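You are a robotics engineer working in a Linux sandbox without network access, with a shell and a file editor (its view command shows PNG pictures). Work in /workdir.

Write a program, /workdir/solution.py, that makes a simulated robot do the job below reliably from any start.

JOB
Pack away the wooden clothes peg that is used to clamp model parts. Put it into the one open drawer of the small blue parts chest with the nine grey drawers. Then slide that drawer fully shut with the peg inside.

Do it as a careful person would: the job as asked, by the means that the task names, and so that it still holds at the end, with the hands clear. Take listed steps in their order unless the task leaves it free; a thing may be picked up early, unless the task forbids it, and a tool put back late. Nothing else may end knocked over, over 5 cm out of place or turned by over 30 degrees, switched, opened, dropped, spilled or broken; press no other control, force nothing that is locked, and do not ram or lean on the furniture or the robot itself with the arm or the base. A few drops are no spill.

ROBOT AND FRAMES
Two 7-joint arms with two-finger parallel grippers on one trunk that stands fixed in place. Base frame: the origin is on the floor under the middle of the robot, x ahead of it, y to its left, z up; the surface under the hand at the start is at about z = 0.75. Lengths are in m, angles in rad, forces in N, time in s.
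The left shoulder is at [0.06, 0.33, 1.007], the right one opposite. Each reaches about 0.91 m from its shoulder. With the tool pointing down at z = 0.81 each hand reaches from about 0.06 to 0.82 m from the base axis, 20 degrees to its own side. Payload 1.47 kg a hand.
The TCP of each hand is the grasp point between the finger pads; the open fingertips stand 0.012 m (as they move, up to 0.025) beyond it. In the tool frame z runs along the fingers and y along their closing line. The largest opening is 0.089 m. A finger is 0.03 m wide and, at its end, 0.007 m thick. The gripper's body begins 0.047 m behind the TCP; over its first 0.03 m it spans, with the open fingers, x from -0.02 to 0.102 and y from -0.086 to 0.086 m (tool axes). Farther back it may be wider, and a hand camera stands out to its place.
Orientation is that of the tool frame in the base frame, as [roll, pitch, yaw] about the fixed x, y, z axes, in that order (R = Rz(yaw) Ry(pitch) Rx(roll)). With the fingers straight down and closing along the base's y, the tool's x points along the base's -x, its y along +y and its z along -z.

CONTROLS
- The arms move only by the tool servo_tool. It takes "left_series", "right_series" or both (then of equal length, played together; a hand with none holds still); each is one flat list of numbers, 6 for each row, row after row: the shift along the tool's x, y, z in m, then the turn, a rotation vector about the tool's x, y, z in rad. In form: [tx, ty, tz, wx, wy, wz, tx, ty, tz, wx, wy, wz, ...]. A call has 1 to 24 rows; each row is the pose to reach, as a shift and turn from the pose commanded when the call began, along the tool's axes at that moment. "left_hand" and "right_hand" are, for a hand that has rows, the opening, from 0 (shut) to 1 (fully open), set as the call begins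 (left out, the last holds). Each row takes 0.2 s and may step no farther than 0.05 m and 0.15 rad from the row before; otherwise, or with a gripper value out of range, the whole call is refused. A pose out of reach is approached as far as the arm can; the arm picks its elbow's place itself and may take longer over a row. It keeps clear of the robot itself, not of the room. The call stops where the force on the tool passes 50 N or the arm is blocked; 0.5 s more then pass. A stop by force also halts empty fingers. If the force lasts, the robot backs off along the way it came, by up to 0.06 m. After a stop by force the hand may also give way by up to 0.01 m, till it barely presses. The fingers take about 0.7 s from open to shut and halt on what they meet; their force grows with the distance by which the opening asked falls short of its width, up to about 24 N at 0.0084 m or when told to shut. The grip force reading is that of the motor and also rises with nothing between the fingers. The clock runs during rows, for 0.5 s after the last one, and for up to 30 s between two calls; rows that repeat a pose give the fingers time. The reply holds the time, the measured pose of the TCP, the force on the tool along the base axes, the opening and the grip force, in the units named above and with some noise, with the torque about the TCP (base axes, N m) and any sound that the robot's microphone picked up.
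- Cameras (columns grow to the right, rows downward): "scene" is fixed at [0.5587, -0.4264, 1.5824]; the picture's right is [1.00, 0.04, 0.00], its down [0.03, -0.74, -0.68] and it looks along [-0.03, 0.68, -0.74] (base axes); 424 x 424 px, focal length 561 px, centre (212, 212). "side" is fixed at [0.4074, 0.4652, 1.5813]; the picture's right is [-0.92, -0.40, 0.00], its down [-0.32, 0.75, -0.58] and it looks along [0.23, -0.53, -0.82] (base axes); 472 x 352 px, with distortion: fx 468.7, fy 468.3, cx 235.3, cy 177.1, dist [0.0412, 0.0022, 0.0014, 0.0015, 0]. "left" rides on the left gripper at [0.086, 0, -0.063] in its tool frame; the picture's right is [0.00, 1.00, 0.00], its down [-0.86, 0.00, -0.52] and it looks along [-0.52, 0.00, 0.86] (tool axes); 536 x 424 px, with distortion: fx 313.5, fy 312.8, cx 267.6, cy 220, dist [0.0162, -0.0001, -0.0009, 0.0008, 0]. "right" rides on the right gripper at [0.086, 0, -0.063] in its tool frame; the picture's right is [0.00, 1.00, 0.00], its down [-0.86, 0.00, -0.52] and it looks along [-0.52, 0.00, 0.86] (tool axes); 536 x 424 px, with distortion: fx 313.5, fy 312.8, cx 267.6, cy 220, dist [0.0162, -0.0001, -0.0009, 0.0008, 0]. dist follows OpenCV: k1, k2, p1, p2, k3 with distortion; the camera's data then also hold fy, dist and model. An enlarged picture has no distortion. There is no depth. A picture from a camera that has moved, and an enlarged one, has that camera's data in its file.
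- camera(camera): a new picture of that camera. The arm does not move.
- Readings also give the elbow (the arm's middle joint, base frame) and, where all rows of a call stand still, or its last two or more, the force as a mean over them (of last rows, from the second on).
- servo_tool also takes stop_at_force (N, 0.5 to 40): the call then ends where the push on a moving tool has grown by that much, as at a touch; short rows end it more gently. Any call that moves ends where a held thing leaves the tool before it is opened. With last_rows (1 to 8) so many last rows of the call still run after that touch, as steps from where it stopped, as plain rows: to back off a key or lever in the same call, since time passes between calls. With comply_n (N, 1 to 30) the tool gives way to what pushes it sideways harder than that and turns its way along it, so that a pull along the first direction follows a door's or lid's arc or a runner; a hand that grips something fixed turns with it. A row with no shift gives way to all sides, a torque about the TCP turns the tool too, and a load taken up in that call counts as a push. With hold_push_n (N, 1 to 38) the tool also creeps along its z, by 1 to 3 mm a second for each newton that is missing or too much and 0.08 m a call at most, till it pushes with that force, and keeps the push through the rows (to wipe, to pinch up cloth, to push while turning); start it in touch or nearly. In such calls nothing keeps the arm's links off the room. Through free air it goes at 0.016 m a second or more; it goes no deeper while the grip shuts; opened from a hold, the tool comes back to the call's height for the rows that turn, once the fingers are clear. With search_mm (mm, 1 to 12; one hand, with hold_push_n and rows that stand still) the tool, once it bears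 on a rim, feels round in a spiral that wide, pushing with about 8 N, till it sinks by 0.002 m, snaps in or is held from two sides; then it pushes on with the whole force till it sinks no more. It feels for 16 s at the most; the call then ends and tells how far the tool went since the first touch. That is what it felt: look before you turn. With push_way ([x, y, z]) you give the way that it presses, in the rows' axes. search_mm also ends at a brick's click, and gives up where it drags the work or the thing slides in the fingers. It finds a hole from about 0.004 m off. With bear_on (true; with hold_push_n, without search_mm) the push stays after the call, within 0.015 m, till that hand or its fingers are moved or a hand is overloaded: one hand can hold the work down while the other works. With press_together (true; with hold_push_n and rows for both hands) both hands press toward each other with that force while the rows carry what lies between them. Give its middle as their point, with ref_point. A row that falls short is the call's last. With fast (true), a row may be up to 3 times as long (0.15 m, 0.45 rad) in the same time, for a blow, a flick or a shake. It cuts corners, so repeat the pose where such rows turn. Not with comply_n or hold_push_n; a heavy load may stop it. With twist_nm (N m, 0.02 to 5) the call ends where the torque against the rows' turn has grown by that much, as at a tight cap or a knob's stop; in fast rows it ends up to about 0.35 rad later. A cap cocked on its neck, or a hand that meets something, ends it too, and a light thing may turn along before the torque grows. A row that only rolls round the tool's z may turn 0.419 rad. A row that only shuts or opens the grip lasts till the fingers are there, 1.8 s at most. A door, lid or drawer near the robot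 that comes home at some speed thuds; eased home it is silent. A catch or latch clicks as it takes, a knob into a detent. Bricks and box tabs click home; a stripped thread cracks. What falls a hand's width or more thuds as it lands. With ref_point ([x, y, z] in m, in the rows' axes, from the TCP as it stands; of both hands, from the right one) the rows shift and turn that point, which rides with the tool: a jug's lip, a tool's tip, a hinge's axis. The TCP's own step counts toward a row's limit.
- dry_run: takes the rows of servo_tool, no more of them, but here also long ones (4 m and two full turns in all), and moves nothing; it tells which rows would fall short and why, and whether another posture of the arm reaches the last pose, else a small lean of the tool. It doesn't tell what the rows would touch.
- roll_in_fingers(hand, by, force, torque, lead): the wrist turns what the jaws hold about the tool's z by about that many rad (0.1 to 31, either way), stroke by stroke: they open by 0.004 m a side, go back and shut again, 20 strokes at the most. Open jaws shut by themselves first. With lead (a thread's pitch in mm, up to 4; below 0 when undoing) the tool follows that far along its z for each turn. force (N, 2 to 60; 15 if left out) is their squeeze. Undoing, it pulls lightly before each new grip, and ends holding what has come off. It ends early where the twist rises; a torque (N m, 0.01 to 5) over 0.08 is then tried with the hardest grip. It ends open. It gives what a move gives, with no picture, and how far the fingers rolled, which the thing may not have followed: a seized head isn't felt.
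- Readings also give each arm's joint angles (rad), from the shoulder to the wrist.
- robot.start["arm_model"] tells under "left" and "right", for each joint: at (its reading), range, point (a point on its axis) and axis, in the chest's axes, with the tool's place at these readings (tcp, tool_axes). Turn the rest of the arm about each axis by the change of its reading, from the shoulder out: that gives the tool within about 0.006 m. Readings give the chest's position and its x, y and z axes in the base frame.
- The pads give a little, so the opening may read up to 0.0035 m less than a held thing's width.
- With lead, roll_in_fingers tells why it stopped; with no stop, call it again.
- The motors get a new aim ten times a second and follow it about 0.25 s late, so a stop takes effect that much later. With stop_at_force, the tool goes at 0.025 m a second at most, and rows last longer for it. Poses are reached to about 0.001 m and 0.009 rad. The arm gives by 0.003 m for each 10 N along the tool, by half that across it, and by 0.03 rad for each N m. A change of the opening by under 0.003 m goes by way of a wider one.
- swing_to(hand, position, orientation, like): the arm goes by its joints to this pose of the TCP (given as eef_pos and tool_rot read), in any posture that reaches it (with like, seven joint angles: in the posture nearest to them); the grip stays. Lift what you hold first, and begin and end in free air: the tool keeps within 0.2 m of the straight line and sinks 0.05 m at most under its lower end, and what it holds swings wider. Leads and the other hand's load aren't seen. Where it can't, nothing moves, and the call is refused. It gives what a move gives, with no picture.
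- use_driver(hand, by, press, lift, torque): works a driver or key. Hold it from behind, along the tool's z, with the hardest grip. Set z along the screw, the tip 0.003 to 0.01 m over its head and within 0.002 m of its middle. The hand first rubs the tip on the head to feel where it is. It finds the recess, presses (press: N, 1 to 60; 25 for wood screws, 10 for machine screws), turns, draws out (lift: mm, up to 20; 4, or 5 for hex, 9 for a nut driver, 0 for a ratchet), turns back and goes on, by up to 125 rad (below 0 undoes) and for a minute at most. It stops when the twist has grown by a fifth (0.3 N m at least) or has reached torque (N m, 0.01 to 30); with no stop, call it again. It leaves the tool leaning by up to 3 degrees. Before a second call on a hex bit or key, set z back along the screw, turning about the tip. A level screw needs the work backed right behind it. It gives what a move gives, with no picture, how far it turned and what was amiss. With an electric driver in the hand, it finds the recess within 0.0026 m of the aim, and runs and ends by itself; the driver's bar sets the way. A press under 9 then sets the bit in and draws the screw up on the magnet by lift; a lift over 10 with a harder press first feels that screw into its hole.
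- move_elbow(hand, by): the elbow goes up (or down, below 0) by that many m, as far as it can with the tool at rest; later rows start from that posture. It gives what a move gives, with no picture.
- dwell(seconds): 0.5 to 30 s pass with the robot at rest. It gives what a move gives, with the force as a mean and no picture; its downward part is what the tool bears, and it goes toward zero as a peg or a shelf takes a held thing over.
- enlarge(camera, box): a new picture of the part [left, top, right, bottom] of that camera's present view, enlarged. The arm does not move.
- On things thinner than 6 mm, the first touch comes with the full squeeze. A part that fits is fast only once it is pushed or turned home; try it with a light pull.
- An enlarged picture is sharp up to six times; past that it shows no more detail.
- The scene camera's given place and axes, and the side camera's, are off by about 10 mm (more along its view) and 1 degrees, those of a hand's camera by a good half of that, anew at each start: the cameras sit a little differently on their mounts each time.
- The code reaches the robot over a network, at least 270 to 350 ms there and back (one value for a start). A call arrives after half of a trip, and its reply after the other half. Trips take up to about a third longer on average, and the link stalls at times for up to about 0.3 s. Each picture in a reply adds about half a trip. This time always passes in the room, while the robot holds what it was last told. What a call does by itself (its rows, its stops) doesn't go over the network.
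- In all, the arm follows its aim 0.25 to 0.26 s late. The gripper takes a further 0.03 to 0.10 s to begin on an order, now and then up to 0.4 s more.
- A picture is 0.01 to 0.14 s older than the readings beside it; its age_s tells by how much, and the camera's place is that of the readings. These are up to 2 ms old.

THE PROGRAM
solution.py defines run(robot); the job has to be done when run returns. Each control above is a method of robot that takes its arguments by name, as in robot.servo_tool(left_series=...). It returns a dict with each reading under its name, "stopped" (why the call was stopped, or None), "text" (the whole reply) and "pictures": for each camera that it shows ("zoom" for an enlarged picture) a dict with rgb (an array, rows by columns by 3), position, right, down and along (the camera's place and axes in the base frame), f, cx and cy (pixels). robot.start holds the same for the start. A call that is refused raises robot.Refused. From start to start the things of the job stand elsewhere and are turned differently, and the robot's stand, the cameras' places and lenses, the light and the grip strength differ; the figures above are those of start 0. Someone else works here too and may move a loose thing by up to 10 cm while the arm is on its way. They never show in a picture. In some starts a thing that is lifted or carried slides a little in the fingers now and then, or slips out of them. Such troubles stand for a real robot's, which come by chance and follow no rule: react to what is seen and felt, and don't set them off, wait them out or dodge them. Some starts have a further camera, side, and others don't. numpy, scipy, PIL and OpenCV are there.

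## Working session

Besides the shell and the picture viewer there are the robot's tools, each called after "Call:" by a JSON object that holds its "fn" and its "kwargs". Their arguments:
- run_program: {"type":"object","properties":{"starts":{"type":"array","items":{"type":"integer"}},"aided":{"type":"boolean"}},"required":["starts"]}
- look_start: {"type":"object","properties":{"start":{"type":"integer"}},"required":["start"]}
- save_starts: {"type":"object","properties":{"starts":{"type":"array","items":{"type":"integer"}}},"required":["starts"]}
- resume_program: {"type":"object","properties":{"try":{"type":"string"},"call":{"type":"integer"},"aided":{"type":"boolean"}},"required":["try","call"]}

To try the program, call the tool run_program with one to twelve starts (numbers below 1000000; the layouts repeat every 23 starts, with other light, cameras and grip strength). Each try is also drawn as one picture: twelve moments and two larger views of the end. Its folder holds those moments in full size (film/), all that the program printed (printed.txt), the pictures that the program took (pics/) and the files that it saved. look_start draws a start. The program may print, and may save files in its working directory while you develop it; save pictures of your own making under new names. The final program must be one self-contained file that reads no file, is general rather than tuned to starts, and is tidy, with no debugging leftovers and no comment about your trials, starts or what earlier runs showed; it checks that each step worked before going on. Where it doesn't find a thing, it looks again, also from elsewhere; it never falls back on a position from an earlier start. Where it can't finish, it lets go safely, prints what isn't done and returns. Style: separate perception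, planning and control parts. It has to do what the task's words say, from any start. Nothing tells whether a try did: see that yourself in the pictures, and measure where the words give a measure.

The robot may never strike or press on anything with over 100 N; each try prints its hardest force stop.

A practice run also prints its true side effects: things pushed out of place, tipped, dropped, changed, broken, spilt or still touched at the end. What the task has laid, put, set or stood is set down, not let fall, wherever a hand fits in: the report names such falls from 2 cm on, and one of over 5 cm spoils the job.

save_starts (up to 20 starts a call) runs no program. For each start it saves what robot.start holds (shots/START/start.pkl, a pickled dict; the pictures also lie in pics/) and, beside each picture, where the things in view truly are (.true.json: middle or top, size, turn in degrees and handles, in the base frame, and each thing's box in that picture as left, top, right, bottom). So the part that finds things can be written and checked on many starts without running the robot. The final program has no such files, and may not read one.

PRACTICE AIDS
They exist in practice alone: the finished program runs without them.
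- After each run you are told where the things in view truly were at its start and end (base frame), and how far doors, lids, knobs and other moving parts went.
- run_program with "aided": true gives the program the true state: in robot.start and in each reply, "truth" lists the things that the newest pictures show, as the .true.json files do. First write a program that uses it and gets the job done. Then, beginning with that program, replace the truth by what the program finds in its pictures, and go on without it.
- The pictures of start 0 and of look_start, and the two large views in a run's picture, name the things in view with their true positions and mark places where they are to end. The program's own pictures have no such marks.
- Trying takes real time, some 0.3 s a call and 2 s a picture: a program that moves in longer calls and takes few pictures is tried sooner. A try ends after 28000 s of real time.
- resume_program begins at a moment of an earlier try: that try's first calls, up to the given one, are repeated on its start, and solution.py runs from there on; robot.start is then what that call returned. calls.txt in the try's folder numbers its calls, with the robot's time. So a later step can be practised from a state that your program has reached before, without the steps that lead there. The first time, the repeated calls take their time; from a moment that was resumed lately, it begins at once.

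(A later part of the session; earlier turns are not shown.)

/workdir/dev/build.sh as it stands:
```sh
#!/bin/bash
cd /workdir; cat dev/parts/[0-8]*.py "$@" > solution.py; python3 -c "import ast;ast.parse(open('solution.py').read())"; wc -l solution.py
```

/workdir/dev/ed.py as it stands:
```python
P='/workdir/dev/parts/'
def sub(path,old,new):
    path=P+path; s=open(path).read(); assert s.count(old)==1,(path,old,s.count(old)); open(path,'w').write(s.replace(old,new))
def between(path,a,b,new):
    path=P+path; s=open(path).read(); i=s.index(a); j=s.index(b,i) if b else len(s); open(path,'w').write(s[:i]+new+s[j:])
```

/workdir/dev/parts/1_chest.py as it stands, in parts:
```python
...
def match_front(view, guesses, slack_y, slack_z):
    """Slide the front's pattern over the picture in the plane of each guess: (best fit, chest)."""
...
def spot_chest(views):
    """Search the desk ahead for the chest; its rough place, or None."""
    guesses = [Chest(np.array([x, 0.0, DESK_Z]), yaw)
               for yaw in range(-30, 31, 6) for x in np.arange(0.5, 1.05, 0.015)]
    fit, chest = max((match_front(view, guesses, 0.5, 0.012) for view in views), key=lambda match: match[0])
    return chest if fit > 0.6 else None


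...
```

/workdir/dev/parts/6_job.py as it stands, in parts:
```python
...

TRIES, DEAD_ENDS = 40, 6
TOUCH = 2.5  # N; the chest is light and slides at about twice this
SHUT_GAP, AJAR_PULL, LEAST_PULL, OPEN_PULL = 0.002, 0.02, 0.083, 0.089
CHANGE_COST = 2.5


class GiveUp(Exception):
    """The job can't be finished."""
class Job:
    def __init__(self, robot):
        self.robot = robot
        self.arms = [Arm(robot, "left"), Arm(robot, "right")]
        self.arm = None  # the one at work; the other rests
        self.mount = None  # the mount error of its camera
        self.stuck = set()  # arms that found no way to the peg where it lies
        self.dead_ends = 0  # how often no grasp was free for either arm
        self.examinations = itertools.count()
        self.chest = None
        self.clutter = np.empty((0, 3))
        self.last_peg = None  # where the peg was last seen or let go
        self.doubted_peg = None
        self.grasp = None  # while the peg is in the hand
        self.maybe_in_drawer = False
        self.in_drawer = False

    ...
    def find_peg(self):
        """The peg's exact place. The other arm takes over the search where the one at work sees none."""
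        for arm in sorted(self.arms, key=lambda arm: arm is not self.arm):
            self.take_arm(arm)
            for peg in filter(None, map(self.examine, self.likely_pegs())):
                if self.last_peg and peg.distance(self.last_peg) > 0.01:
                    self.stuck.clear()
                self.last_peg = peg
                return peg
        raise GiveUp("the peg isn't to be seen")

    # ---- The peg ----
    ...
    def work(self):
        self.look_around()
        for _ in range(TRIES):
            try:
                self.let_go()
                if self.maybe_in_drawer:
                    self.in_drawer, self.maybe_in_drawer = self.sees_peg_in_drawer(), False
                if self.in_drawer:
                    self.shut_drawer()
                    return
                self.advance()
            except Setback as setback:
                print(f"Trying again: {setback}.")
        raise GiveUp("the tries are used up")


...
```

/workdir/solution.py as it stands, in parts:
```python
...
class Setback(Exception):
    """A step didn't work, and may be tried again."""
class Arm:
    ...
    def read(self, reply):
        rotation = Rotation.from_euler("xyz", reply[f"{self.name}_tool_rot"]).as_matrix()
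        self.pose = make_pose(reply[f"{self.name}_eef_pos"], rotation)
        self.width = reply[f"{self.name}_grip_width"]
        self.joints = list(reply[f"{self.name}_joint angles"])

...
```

Call:
{"fn": "run_program", "kwargs": {"starts": [25,26,27,28,32,35], "aided": true}}

```text
start 25: the program ran to its end; ended at 132 s after 73 calls; force stops 0; side effects: none; picture: runs/026_start25/film.png
truly, at the start (base frame, m): clothes peg middle [0.307, 0.1, 0.755], turned -50.0 degrees; spares drawer middle [0.821, -0.037, 0.873], slid to 0.09 (shut 0.0, open 0.09); masking tape middle [0.836, -0.283, 1.222], turned -94.0 degrees; masking tape middle [0.836, -0.283, 1.247], turned -94.0 degrees; masking tape middle [0.836, -0.283, 1.272], turned -95.0 degrees; kitchen roll middle [0.837, -0.114, 1.325], turned -77.0 degrees
truly, at the end (base frame, m): clothes peg middle [0.917, -0.038, 0.868], turned 0.0 degrees; spares drawer middle [0.911, -0.037, 0.873], slid to -0.0 (shut 0.0, open 0.09); masking tape middle [0.836, -0.283, 1.222], turned -94.0 degrees; kitchen roll middle [0.837, -0.114, 1.325], turned -77.0 degrees; masking tape middle [0.836, -0.283, 1.247], turned -94.0 degrees; kitchen roll middle [0.836, 0.018, 1.325], turned -80.0 degrees; masking tape middle [0.836, -0.283, 1.272], turned -95.0 degrees; spare bottle cap middle [0.88, -0.033, 0.825], turned -108.0 degrees; bottle cap middle [0.863, -0.147, 0.814], turned -74.0 degrees; model tower middle [0.705, -0.245, 0.788], turned -90.0 degrees; planks drawer middle [0.911, 0.045, 0.873], slid to 0.0 (shut 0.0, open 0.09); bottle cap middle [0.923, -0.146, 0.854], turned -82.0 degrees; bottle cap middle [0.863, -0.194, 0.814], turned -71.0 degrees; spray can middle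 [0.816, 0.159, 1.299], turned -102.0 degrees; spare caps drawer middle [0.911, -0.037, 0.821], slid to 0.0 (shut 0.0, open 0.09); mixing ball tin middle [0.882, 0.045, 0.819], turned -90.0 degrees
truly, parts that move: spares drawer slides from 0 (shut) to 90 (open) mm: 90 at the start, -0 to 90 on the way, -0 at the end; planks drawer slides from 0 (shut) to 90 (open) mm: 0 at the start, 0 to 0 on the way, 0 at the end; shields drawer slides from 0 (shut) to 90 (open) mm: 0 at the start, 0 to 0 on the way, 0 at the end; mixing balls drawer slides from 0 (shut) to 90 (open) mm: 0 at the start, 0 to 0 on the way, 0 at the end; spare caps drawer slides from 0 (shut) to 90 (open) mm: 0 at the start, 0 to 0 on the way, 0 at the end; cork rocks drawer slides from 0 (shut) to 90 (open) mm: 0 at the start, 0 to 0 on the way, 0 at the end; large bases drawer slides from 0 (shut) to 90 (open) mm: 0 at the start, 0 to 0 on the way, -0 at the end; small bases drawer slides from 0 (shut) to 90 (open) mm: 0 at the start, 0 to 0 on the way, 0 at the end
Trying again: practice drop at -0.049.
Trying again: the peg leaned on the drawer's front.
Done: the peg lies in the drawer and the drawer is shut.

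start 26: the program ran to its end; ended at 123 s after 70 calls; force stops 0; side effects: none; picture: runs/026_start26/film.png
truly, at the start (base frame, m): clothes peg middle [0.272, 0.14, 0.755], turned 38.0 degrees; spares drawer middle [0.771, 0.063, 0.873], slid to 0.09 (shut 0.0, open 0.09); spray can middle [0.766, 0.259, 1.299], turned -102.0 degrees; model altar middle [0.565, -0.16, 0.766], turned -118.0 degrees; model barrel middle [0.528, -0.262, 0.77], turned -90.0 degrees
truly, at the end (base frame, m): clothes peg middle [0.844, 0.064, 0.868], turned 0.0 degrees; spares drawer middle [0.861, 0.063, 0.873], slid to -0.0 (shut 0.0, open 0.09); kitchen roll middle [0.786, 0.118, 1.325], turned -80.0 degrees; spray can middle [0.766, 0.259, 1.299], turned -102.0 degrees; planks drawer middle [0.861, 0.145, 0.873], slid to 0.0 (shut 0.0, open 0.09); palette lid middle [0.35, -0.6, 0.756], turned -90.0 degrees; kitchen roll middle [0.787, -0.014, 1.325], turned -77.0 degrees; mixing ball tin middle [0.832, 0.145, 0.819], turned -90.0 degrees; shields drawer middle [0.861, 0.227, 0.873], slid to 0.0 (shut 0.0, open 0.09); cork rock middle [0.83, 0.224, 0.819], turned -102.0 degrees; mixing balls drawer middle [0.861, 0.145, 0.821], slid to 0.0 (shut 0.0, open 0.09); spare caps drawer middle [0.861, 0.063, 0.821], slid to 0.0 (shut 0.0, open 0.09); bottle cap middle [0.813, -0.046, 0.814], turned -74.0 degrees; small parts chest middle [0.866, 0.145, 0.83], turned -90.0 degrees; bottle cap middle [0.873, -0.046, 0.854], turned -82.0 degrees; cork rocks drawer middle [0.861, 0.227, 0.821], slid to 0.0 (shut 0.0, open 0.09)
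truly, parts that move: spares drawer slides from 0 (shut) to 90 (open) mm: 90 at the start, -0 to 90 on the way, -0 at the end; planks drawer slides from 0 (shut) to 90 (open) mm: 0 at the start, 0 to 0 on the way, 0 at the end; shields drawer slides from 0 (shut) to 90 (open) mm: 0 at the start, 0 to 0 on the way, 0 at the end; mixing balls drawer slides from 0 (shut) to 90 (open) mm: 0 at the start, 0 to 0 on the way, 0 at the end; spare caps drawer slides from 0 (shut) to 90 (open) mm: 0 at the start, 0 to 0 on the way, 0 at the end; cork rocks drawer slides from 0 (shut) to 90 (open) mm: 0 at the start, 0 to 0 on the way, 0 at the end; large bases drawer slides from 0 (shut) to 90 (open) mm: 0 at the start, 0 to 0 on the way, 0 at the end; square bases drawer slides from 0 (shut) to 90 (open) mm: 0 at the start, 0 to 0 on the way, 0 at the end
Trying again: practice drop at -0.048.
Trying again: the peg leaned on the drawer's front.
Done: the peg lies in the drawer and the drawer is shut.

start 27: the program ran to its end; ended at 156 s after 92 calls; force stops 0; side effects: none; picture: runs/026_start27/film.png
truly, at the start (base frame, m): clothes peg middle [0.665, -0.003, 0.755], turned 66.0 degrees; spares drawer middle [0.771, 0.013, 0.873], slid to 0.09 (shut 0.0, open 0.09); spray can middle [0.766, 0.209, 1.299], turned -102.0 degrees; masking tape middle [0.786, -0.233, 1.222], turned -94.0 degrees; masking tape middle [0.786, -0.233, 1.247], turned -94.0 degrees; masking tape middle [0.786, -0.233, 1.272], turned -95.0 degrees
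truly, at the end (base frame, m): clothes peg middle [0.851, 0.013, 0.868], turned 0.0 degrees; spares drawer middle [0.861, 0.013, 0.873], slid to -0.0 (shut 0.0, open 0.09); kitchen roll middle [0.786, 0.068, 1.325], turned -80.0 degrees; spray can middle [0.766, 0.209, 1.299], turned -102.0 degrees; planks drawer middle [0.861, 0.095, 0.873], slid to 0.0 (shut 0.0, open 0.09); kitchen roll middle [0.787, -0.064, 1.325], turned -77.0 degrees; mixing ball tin middle [0.832, 0.095, 0.819], turned -90.0 degrees; shields drawer middle [0.861, 0.177, 0.873], slid to 0.0 (shut 0.0, open 0.09); palette lid middle [0.35, -0.65, 0.756], turned -90.0 degrees; cork rock middle [0.83, 0.174, 0.819], turned -102.0 degrees; mixing balls drawer middle [0.861, 0.095, 0.821], slid to 0.0 (shut 0.0, open 0.09); spare caps drawer middle [0.861, 0.013, 0.821], slid to 0.0 (shut 0.0, open 0.09); bottle cap middle [0.813, -0.097, 0.814], turned -74.0 degrees; small parts chest middle [0.866, 0.095, 0.83], turned -90.0 degrees; masking tape middle [0.786, -0.233, 1.222], turned -94.0 degrees; bottle cap middle [0.873, -0.096, 0.854], turned -82.0 degrees
truly, parts that move: spares drawer slides from 0 (shut) to 90 (open) mm: 90 at the start, -0 to 90 on the way, -0 at the end; planks drawer slides from 0 (shut) to 90 (open) mm: 0 at the start, 0 to 0 on the way, 0 at the end; shields drawer slides from 0 (shut) to 90 (open) mm: 0 at the start, 0 to 0 on the way, 0 at the end; mixing balls drawer slides from 0 (shut) to 90 (open) mm: 0 at the start, 0 to 0 on the way, 0 at the end; cork rocks drawer slides from 0 (shut) to 90 (open) mm: 0 at the start, 0 to 0 on the way, 0 at the end; spare caps drawer slides from 0 (shut) to 90 (open) mm: 0 at the start, 0 to 0 on the way, 0 at the end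; large bases drawer slides from 0 (shut) to 90 (open) mm: 0 at the start, 0 to 0 on the way, 0 at the end; small bases drawer slides from 0 (shut) to 90 (open) mm: 0 at the start, 0 to 0 on the way, 0 at the end
Trying again: the peg no longer shows where it was.
Trying again: practice drop at -0.047.
Done: the peg lies in the drawer and the drawer is shut.

start 28: the program ran to its end; ended at 204 s after 122 calls; force stops 0; side effects: none; picture: runs/026_start28/film.png
truly, at the start (base frame, m): clothes peg middle [0.282, 0.085, 0.755], turned -135.0 degrees; spares drawer middle [0.771, 0.063, 0.873], slid to 0.09 (shut 0.0, open 0.09); masking tape middle [0.786, -0.183, 1.222], turned -94.0 degrees; masking tape middle [0.786, -0.183, 1.247], turned -94.0 degrees; masking tape middle [0.786, -0.183, 1.272], turned -95.0 degrees; spray can middle [0.766, 0.259, 1.299], turned -102.0 degrees
truly, at the end (base frame, m): clothes peg middle [0.847, 0.065, 0.868], turned 0.0 degrees; spares drawer middle [0.861, 0.063, 0.873], slid to -0.0 (shut 0.0, open 0.09); spray can middle [0.766, 0.259, 1.299], turned -102.0 degrees; kitchen roll middle [0.786, 0.118, 1.325], turned -80.0 degrees; planks drawer middle [0.861, 0.145, 0.873], slid to 0.0 (shut 0.0, open 0.09); palette lid middle [0.35, -0.6, 0.756], turned -90.0 degrees; kitchen roll middle [0.787, -0.014, 1.325], turned -77.0 degrees; spare bottle cap middle [0.83, 0.067, 0.825], turned -108.0 degrees; mixing ball tin middle [0.832, 0.145, 0.819], turned -90.0 degrees; shields drawer middle [0.861, 0.227, 0.873], slid to 0.0 (shut 0.0, open 0.09); cork rock middle [0.83, 0.224, 0.819], turned -102.0 degrees; mixing balls drawer middle [0.861, 0.145, 0.821], slid to 0.0 (shut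 0.0, open 0.09); spare caps drawer middle [0.861, 0.063, 0.821], slid to 0.0 (shut 0.0, open 0.09); bottle cap middle [0.813, -0.047, 0.814], turned -74.0 degrees; small parts chest middle [0.866, 0.145, 0.83], turned -90.0 degrees; masking tape middle [0.786, -0.183, 1.222], turned -94.0 degrees
truly, parts that move: spares drawer slides from 0 (shut) to 90 (open) mm: 90 at the start, -0 to 90 on the way, -0 at the end; planks drawer slides from 0 (shut) to 90 (open) mm: 0 at the start, 0 to 0 on the way, 0 at the end; shields drawer slides from 0 (shut) to 90 (open) mm: 0 at the start, 0 to 0 on the way, 0 at the end; mixing balls drawer slides from 0 (shut) to 90 (open) mm: 0 at the start, 0 to 0 on the way, 0 at the end; spare caps drawer slides from 0 (shut) to 90 (open) mm: 0 at the start, 0 to 0 on the way, 0 at the end; square bases drawer slides from 0 (shut) to 90 (open) mm: 0 at the start, 0 to 0 on the way, 0 at the end; cork rocks drawer slides from 0 (shut) to 90 (open) mm: 0 at the start, 0 to 0 on the way, 0 at the end; large bases drawer slides from 0 (shut) to 90 (open) mm: 0 at the start, 0 to 0 on the way, 0 at the end
Trying again: the peg no longer shows where it was.
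Trying again: practice drop at -0.051.
Done: the peg lies in the drawer and the drawer is shut.

start 32: the program ran to its end; ended at 160 s after 95 calls; force stops 0; side effects: none; picture: runs/026_start32/film.png
truly, at the start (base frame, m): clothes peg middle [0.677, -0.116, 0.755], turned 58.0 degrees; spares drawer middle [0.821, 0.013, 0.873], slid to 0.09 (shut 0.0, open 0.09)
truly, at the end (base frame, m): clothes peg middle [0.901, 0.013, 0.868], turned 0.0 degrees; spares drawer middle [0.911, 0.013, 0.873], slid to -0.0 (shut 0.0, open 0.09); masking tape middle [0.836, -0.233, 1.222], turned -94.0 degrees; kitchen roll middle [0.837, -0.064, 1.325], turned -77.0 degrees; kitchen roll middle [0.836, 0.068, 1.325], turned -80.0 degrees; masking tape middle [0.836, -0.233, 1.247], turned -94.0 degrees; masking tape middle [0.836, -0.233, 1.272], turned -95.0 degrees; model tower middle [0.705, -0.195, 0.788], turned -90.0 degrees; bottle cap middle [0.863, -0.097, 0.814], turned -74.0 degrees; planks drawer middle [0.911, 0.095, 0.873], slid to 0.0 (shut 0.0, open 0.09); bottle cap middle [0.923, -0.096, 0.854], turned -82.0 degrees; bottle cap middle [0.863, -0.144, 0.814], turned -71.0 degrees; spray can middle [0.816, 0.209, 1.299], turned -102.0 degrees; spare caps drawer middle [0.911, 0.013, 0.821], slid to 0.0 (shut 0.0, open 0.09); mixing ball tin middle [0.882, 0.095, 0.819], turned -90.0 degrees; bottle cap middle [0.923, -0.145, 0.854], turned -68.0 degrees
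truly, parts that move: spares drawer slides from 0 (shut) to 90 (open) mm: 90 at the start, -0 to 90 on the way, -0 at the end; planks drawer slides from 0 (shut) to 90 (open) mm: 0 at the start, 0 to 0 on the way, 0 at the end; shields drawer slides from 0 (shut) to 90 (open) mm: 0 at the start, 0 to 0 on the way, 0 at the end; mixing balls drawer slides from 0 (shut) to 90 (open) mm: 0 at the start, 0 to 0 on the way, 0 at the end; cork rocks drawer slides from 0 (shut) to 90 (open) mm: 0 at the start, 0 to 0 on the way, 0 at the end; spare caps drawer slides from 0 (shut) to 90 (open) mm: 0 at the start, 0 to 0 on the way, 0 at the end; square bases drawer slides from 0 (shut) to 90 (open) mm: 0 at the start, 0 to 0 on the way, 0 at the end; large bases drawer slides from 0 (shut) to 90 (open) mm: 0 at the start, 0 to 0 on the way, 0 at the end
Trying again: the peg no longer shows where it was.
Trying again: practice drop at -0.047.
Done: the peg lies in the drawer and the drawer is shut.

start 35: the program ran to its end; ended at 174 s after 110 calls; force stops 0; side effects: none; picture: runs/026_start35/film.png
truly, at the start (base frame, m): clothes peg middle [0.393, 0.162, 0.755], turned -142.0 degrees; spares drawer middle [0.771, 0.063, 0.873], slid to 0.09 (shut 0.0, open 0.09); model barrel middle [0.528, -0.262, 0.77], turned -90.0 degrees; model altar middle [0.565, -0.16, 0.766], turned -118.0 degrees; masking tape middle [0.786, -0.183, 1.222], turned -94.0 degrees; model tower middle [0.655, -0.145, 0.788], turned -90.0 degrees; work mat middle [0.595, -0.24, 0.751], turned -90.0 degrees; model crate middle [0.55, -0.335, 0.767], turned -78.0 degrees; masking tape middle [0.786, -0.183, 1.247], turned -94.0 degrees; model wall middle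 [0.625, -0.238, 0.77], turned -66.0 degrees; spray can middle [0.766, 0.259, 1.299], turned -102.0 degrees; masking tape middle [0.786, -0.183, 1.272], turned -95.0 degrees
truly, at the end (base frame, m): clothes peg middle [0.847, 0.063, 0.868], turned 0.0 degrees; spares drawer middle [0.861, 0.063, 0.873], slid to -0.0 (shut 0.0, open 0.09); kitchen roll middle [0.786, 0.118, 1.325], turned -80.0 degrees; spray can middle [0.766, 0.259, 1.299], turned -102.0 degrees; planks drawer middle [0.861, 0.145, 0.873], slid to 0.0 (shut 0.0, open 0.09); palette lid middle [0.35, -0.6, 0.756], turned -90.0 degrees; kitchen roll middle [0.787, -0.014, 1.325], turned -77.0 degrees; spare bottle cap middle [0.83, 0.067, 0.825], turned -108.0 degrees; mixing ball tin middle [0.832, 0.145, 0.819], turned -90.0 degrees; shields drawer middle [0.861, 0.227, 0.873], slid to 0.0 (shut 0.0, open 0.09); spare caps drawer middle [0.861, 0.063, 0.821], slid to 0.0 (shut 0.0, open 0.09); cork rock middle [0.83, 0.224, 0.819], turned -102.0 degrees; mixing balls drawer middle [0.861, 0.145, 0.821], slid to 0.0 (shut 0.0, open 0.09); bottle cap middle [0.813, -0.046, 0.814], turned -74.0 degrees; small parts chest middle [0.866, 0.145, 0.83], turned -90.0 degrees; masking tape middle [0.786, -0.183, 1.222], turned -94.0 degrees
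truly, parts that move: spares drawer slides from 0 (shut) to 90 (open) mm: 90 at the start, -0 to 90 on the way, -0 at the end; planks drawer slides from 0 (shut) to 90 (open) mm: 0 at the start, 0 to 0 on the way, 0 at the end; shields drawer slides from 0 (shut) to 90 (open) mm: 0 at the start, 0 to 0 on the way, 0 at the end; mixing balls drawer slides from 0 (shut) to 90 (open) mm: 0 at the start, 0 to 0 on the way, 0 at the end; spare caps drawer slides from 0 (shut) to 90 (open) mm: 0 at the start, 0 to 0 on the way, 0 at the end; cork rocks drawer slides from 0 (shut) to 90 (open) mm: 0 at the start, 0 to 0 on the way, 0 at the end; large bases drawer slides from 0 (shut) to 90 (open) mm: 0 at the start, 0 to 0 on the way, 0 at the end; square bases drawer slides from 0 (shut) to 90 (open) mm: 0 at the start, 0 to 0 on the way, 0 at the end
Trying again: practice drop at -0.048.
Done: the peg lies in the drawer and the drawer is shut.
```

```bash
cd /workdir/dev; python3 - <<'E'
from ed import *
sub('1_chest.py','''    fit, chest = max((match_front(view, guesses, 0.5, 0.012) for view in views), key=lambda match: match[0])
''','''    matches = [match_front(view, guesses, 0.5, 0.012) for view in views]
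    fit, chest = max(matches, key=lambda match: match[0], default=(0.0, None))
''')
sub('6_job.py','''TRIES, DEAD_ENDS = 40, 6
TOUCH = 2.5  # N; the chest is light and slides at about twice this
SHUT_GAP, AJAR_PULL, LEAST_PULL, OPEN_PULL = 0.002, 0.02, 0.083, 0.089
CHANGE_COST = 2.5
''','''TRIES, DEAD_ENDS, VAIN_SEARCHES = 40, 6, 2
TOUCH = 2.5  # N; light, since the chest stands loose on the desk
SHUT_GAP, AJAR_PULL, LEAST_PULL, OPEN_PULL = 0.002, 0.02, 0.083, 0.089  # how far the drawer stands out
CHANGE_COST = 2.5  # of handing the work to the other arm, on the scale of the grasps' costs
''')
sub('6_job.py','''        self.examinations = itertools.count()
''','''        self.vain_searches = 0
        self.examinations = itertools.count()
''')
sub('6_job.py','''        raise GiveUp("the peg isn't to be seen")
''','''        self.vain_searches += 1
        if self.vain_searches >= VAIN_SEARCHES:
            raise GiveUp("the peg isn't to be seen")
        self.maybe_in_drawer = True
        raise Setback("the peg doesn't show on the desk")
''')
sub('6_job.py','''            except Setback as setback:
''','''            except (Setback, self.robot.Refused) as setback:
''')
sub('6_job.py','''        self.doubted_peg = None
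''','''        self.doubted_peg = None  # a place that the look from close by didn't bear out
''')
E
cd ..; dev/build.sh; awk 'length>120{print FILENAME":"FNR": "length}' solution.py; python3 -m pyflakes solution.py 2>&1 | head; python3 -m pycodestyle --max-line-length=120 solution.py 2>&1 | head; python3 - <<'E'
import ast,re,collections
src=open('/workdir/solution.py').read(); t=ast.parse(src)
names=set()
for n in ast.walk(t):
    if isinstance(n,(ast.FunctionDef,ast.ClassDef)): names.add(n.name)
for n in t.body:
    if isinstance(n,ast.Assign):
        for x in ast.walk(n.targets[0]):
            if isinstance(x,ast.Name): names.add(x.id)
print([n for n in names if len(re.findall(r'\b'+n+r'\b',src))<2])
E
grep -n "#" solution.py | grep -v "====\|# ----"
```

```text
1273 solution.py
python3.13: No module named pyflakes
python3.13: No module named pycodestyle
[]
21:# Sizes of things and shared geometry
73:    cell: tuple = None  # middle (y, z) of the open drawer's front
74:    pull: float = 0.0  # how far that drawer stands out
114:# Perception
333:WOOD_CUES = (0.8, 1.6, 0.0)  # the weight of lightness beside warmth: as a rule, in glare, in shadow
516:# Planning
525:HAND_BODY = [((-0.030, -0.052, -0.100), (0.030, 0.052, -0.047)),  # palm
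526:             ((-0.040, -0.052, -0.155), (0.040, 0.052, -0.100)),  # drive
527:             ((-0.058, -0.025, -0.120), (0.000, 0.025, -0.083)),  # connector
528:             ((0.000, -0.016, -0.130), (0.110, 0.016, -0.068)),  # camera
529:             ((-0.043, -0.043, -0.300), (0.043, 0.043, -0.155))]  # wrist
586:SHELF_OVERHANG, SHELF_HEIGHT = 0.095, 0.44  # of the shelf over the chest, in the chest's frame
718:STOW_LEAN, PUSH_LEAN = 35, 45  # leaning back keeps the wrist out from under the shelf
720:OVER_RIM = DRAWER_HEIGHT - DRAWER_FLOOR + 0.008  # a height over the drawer's floor
725:    spot: np.ndarray  # where the lowest edge of the pads meets the desk
729:    span: float  # of the peg between the pads
730:    offset: float  # of the peg's middle ahead of the spot
822:# Control
916:# The job
920:TOUCH = 2.5  # N; light, since the chest stands loose on the desk
921:SHUT_GAP, AJAR_PULL, LEAST_PULL, OPEN_PULL = 0.002, 0.02, 0.083, 0.089  # how far the drawer stands out
922:CHANGE_COST = 2.5  # of handing the work to the other arm, on the scale of the grasps' costs
933:        self.arm = None  # the one at work; the other rests
934:        self.mount = None  # the mount error of its camera
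935:        self.stuck = set()  # arms that found no way to the peg where it lies
936:        self.dead_ends = 0  # how often no grasp was free for either arm
941:        self.last_peg = None  # where the peg was last seen or let go
942:        self.doubted_peg = None  # a place that the look from close by didn't bear out
943:        self.grasp = None  # while the peg is in the hand
```

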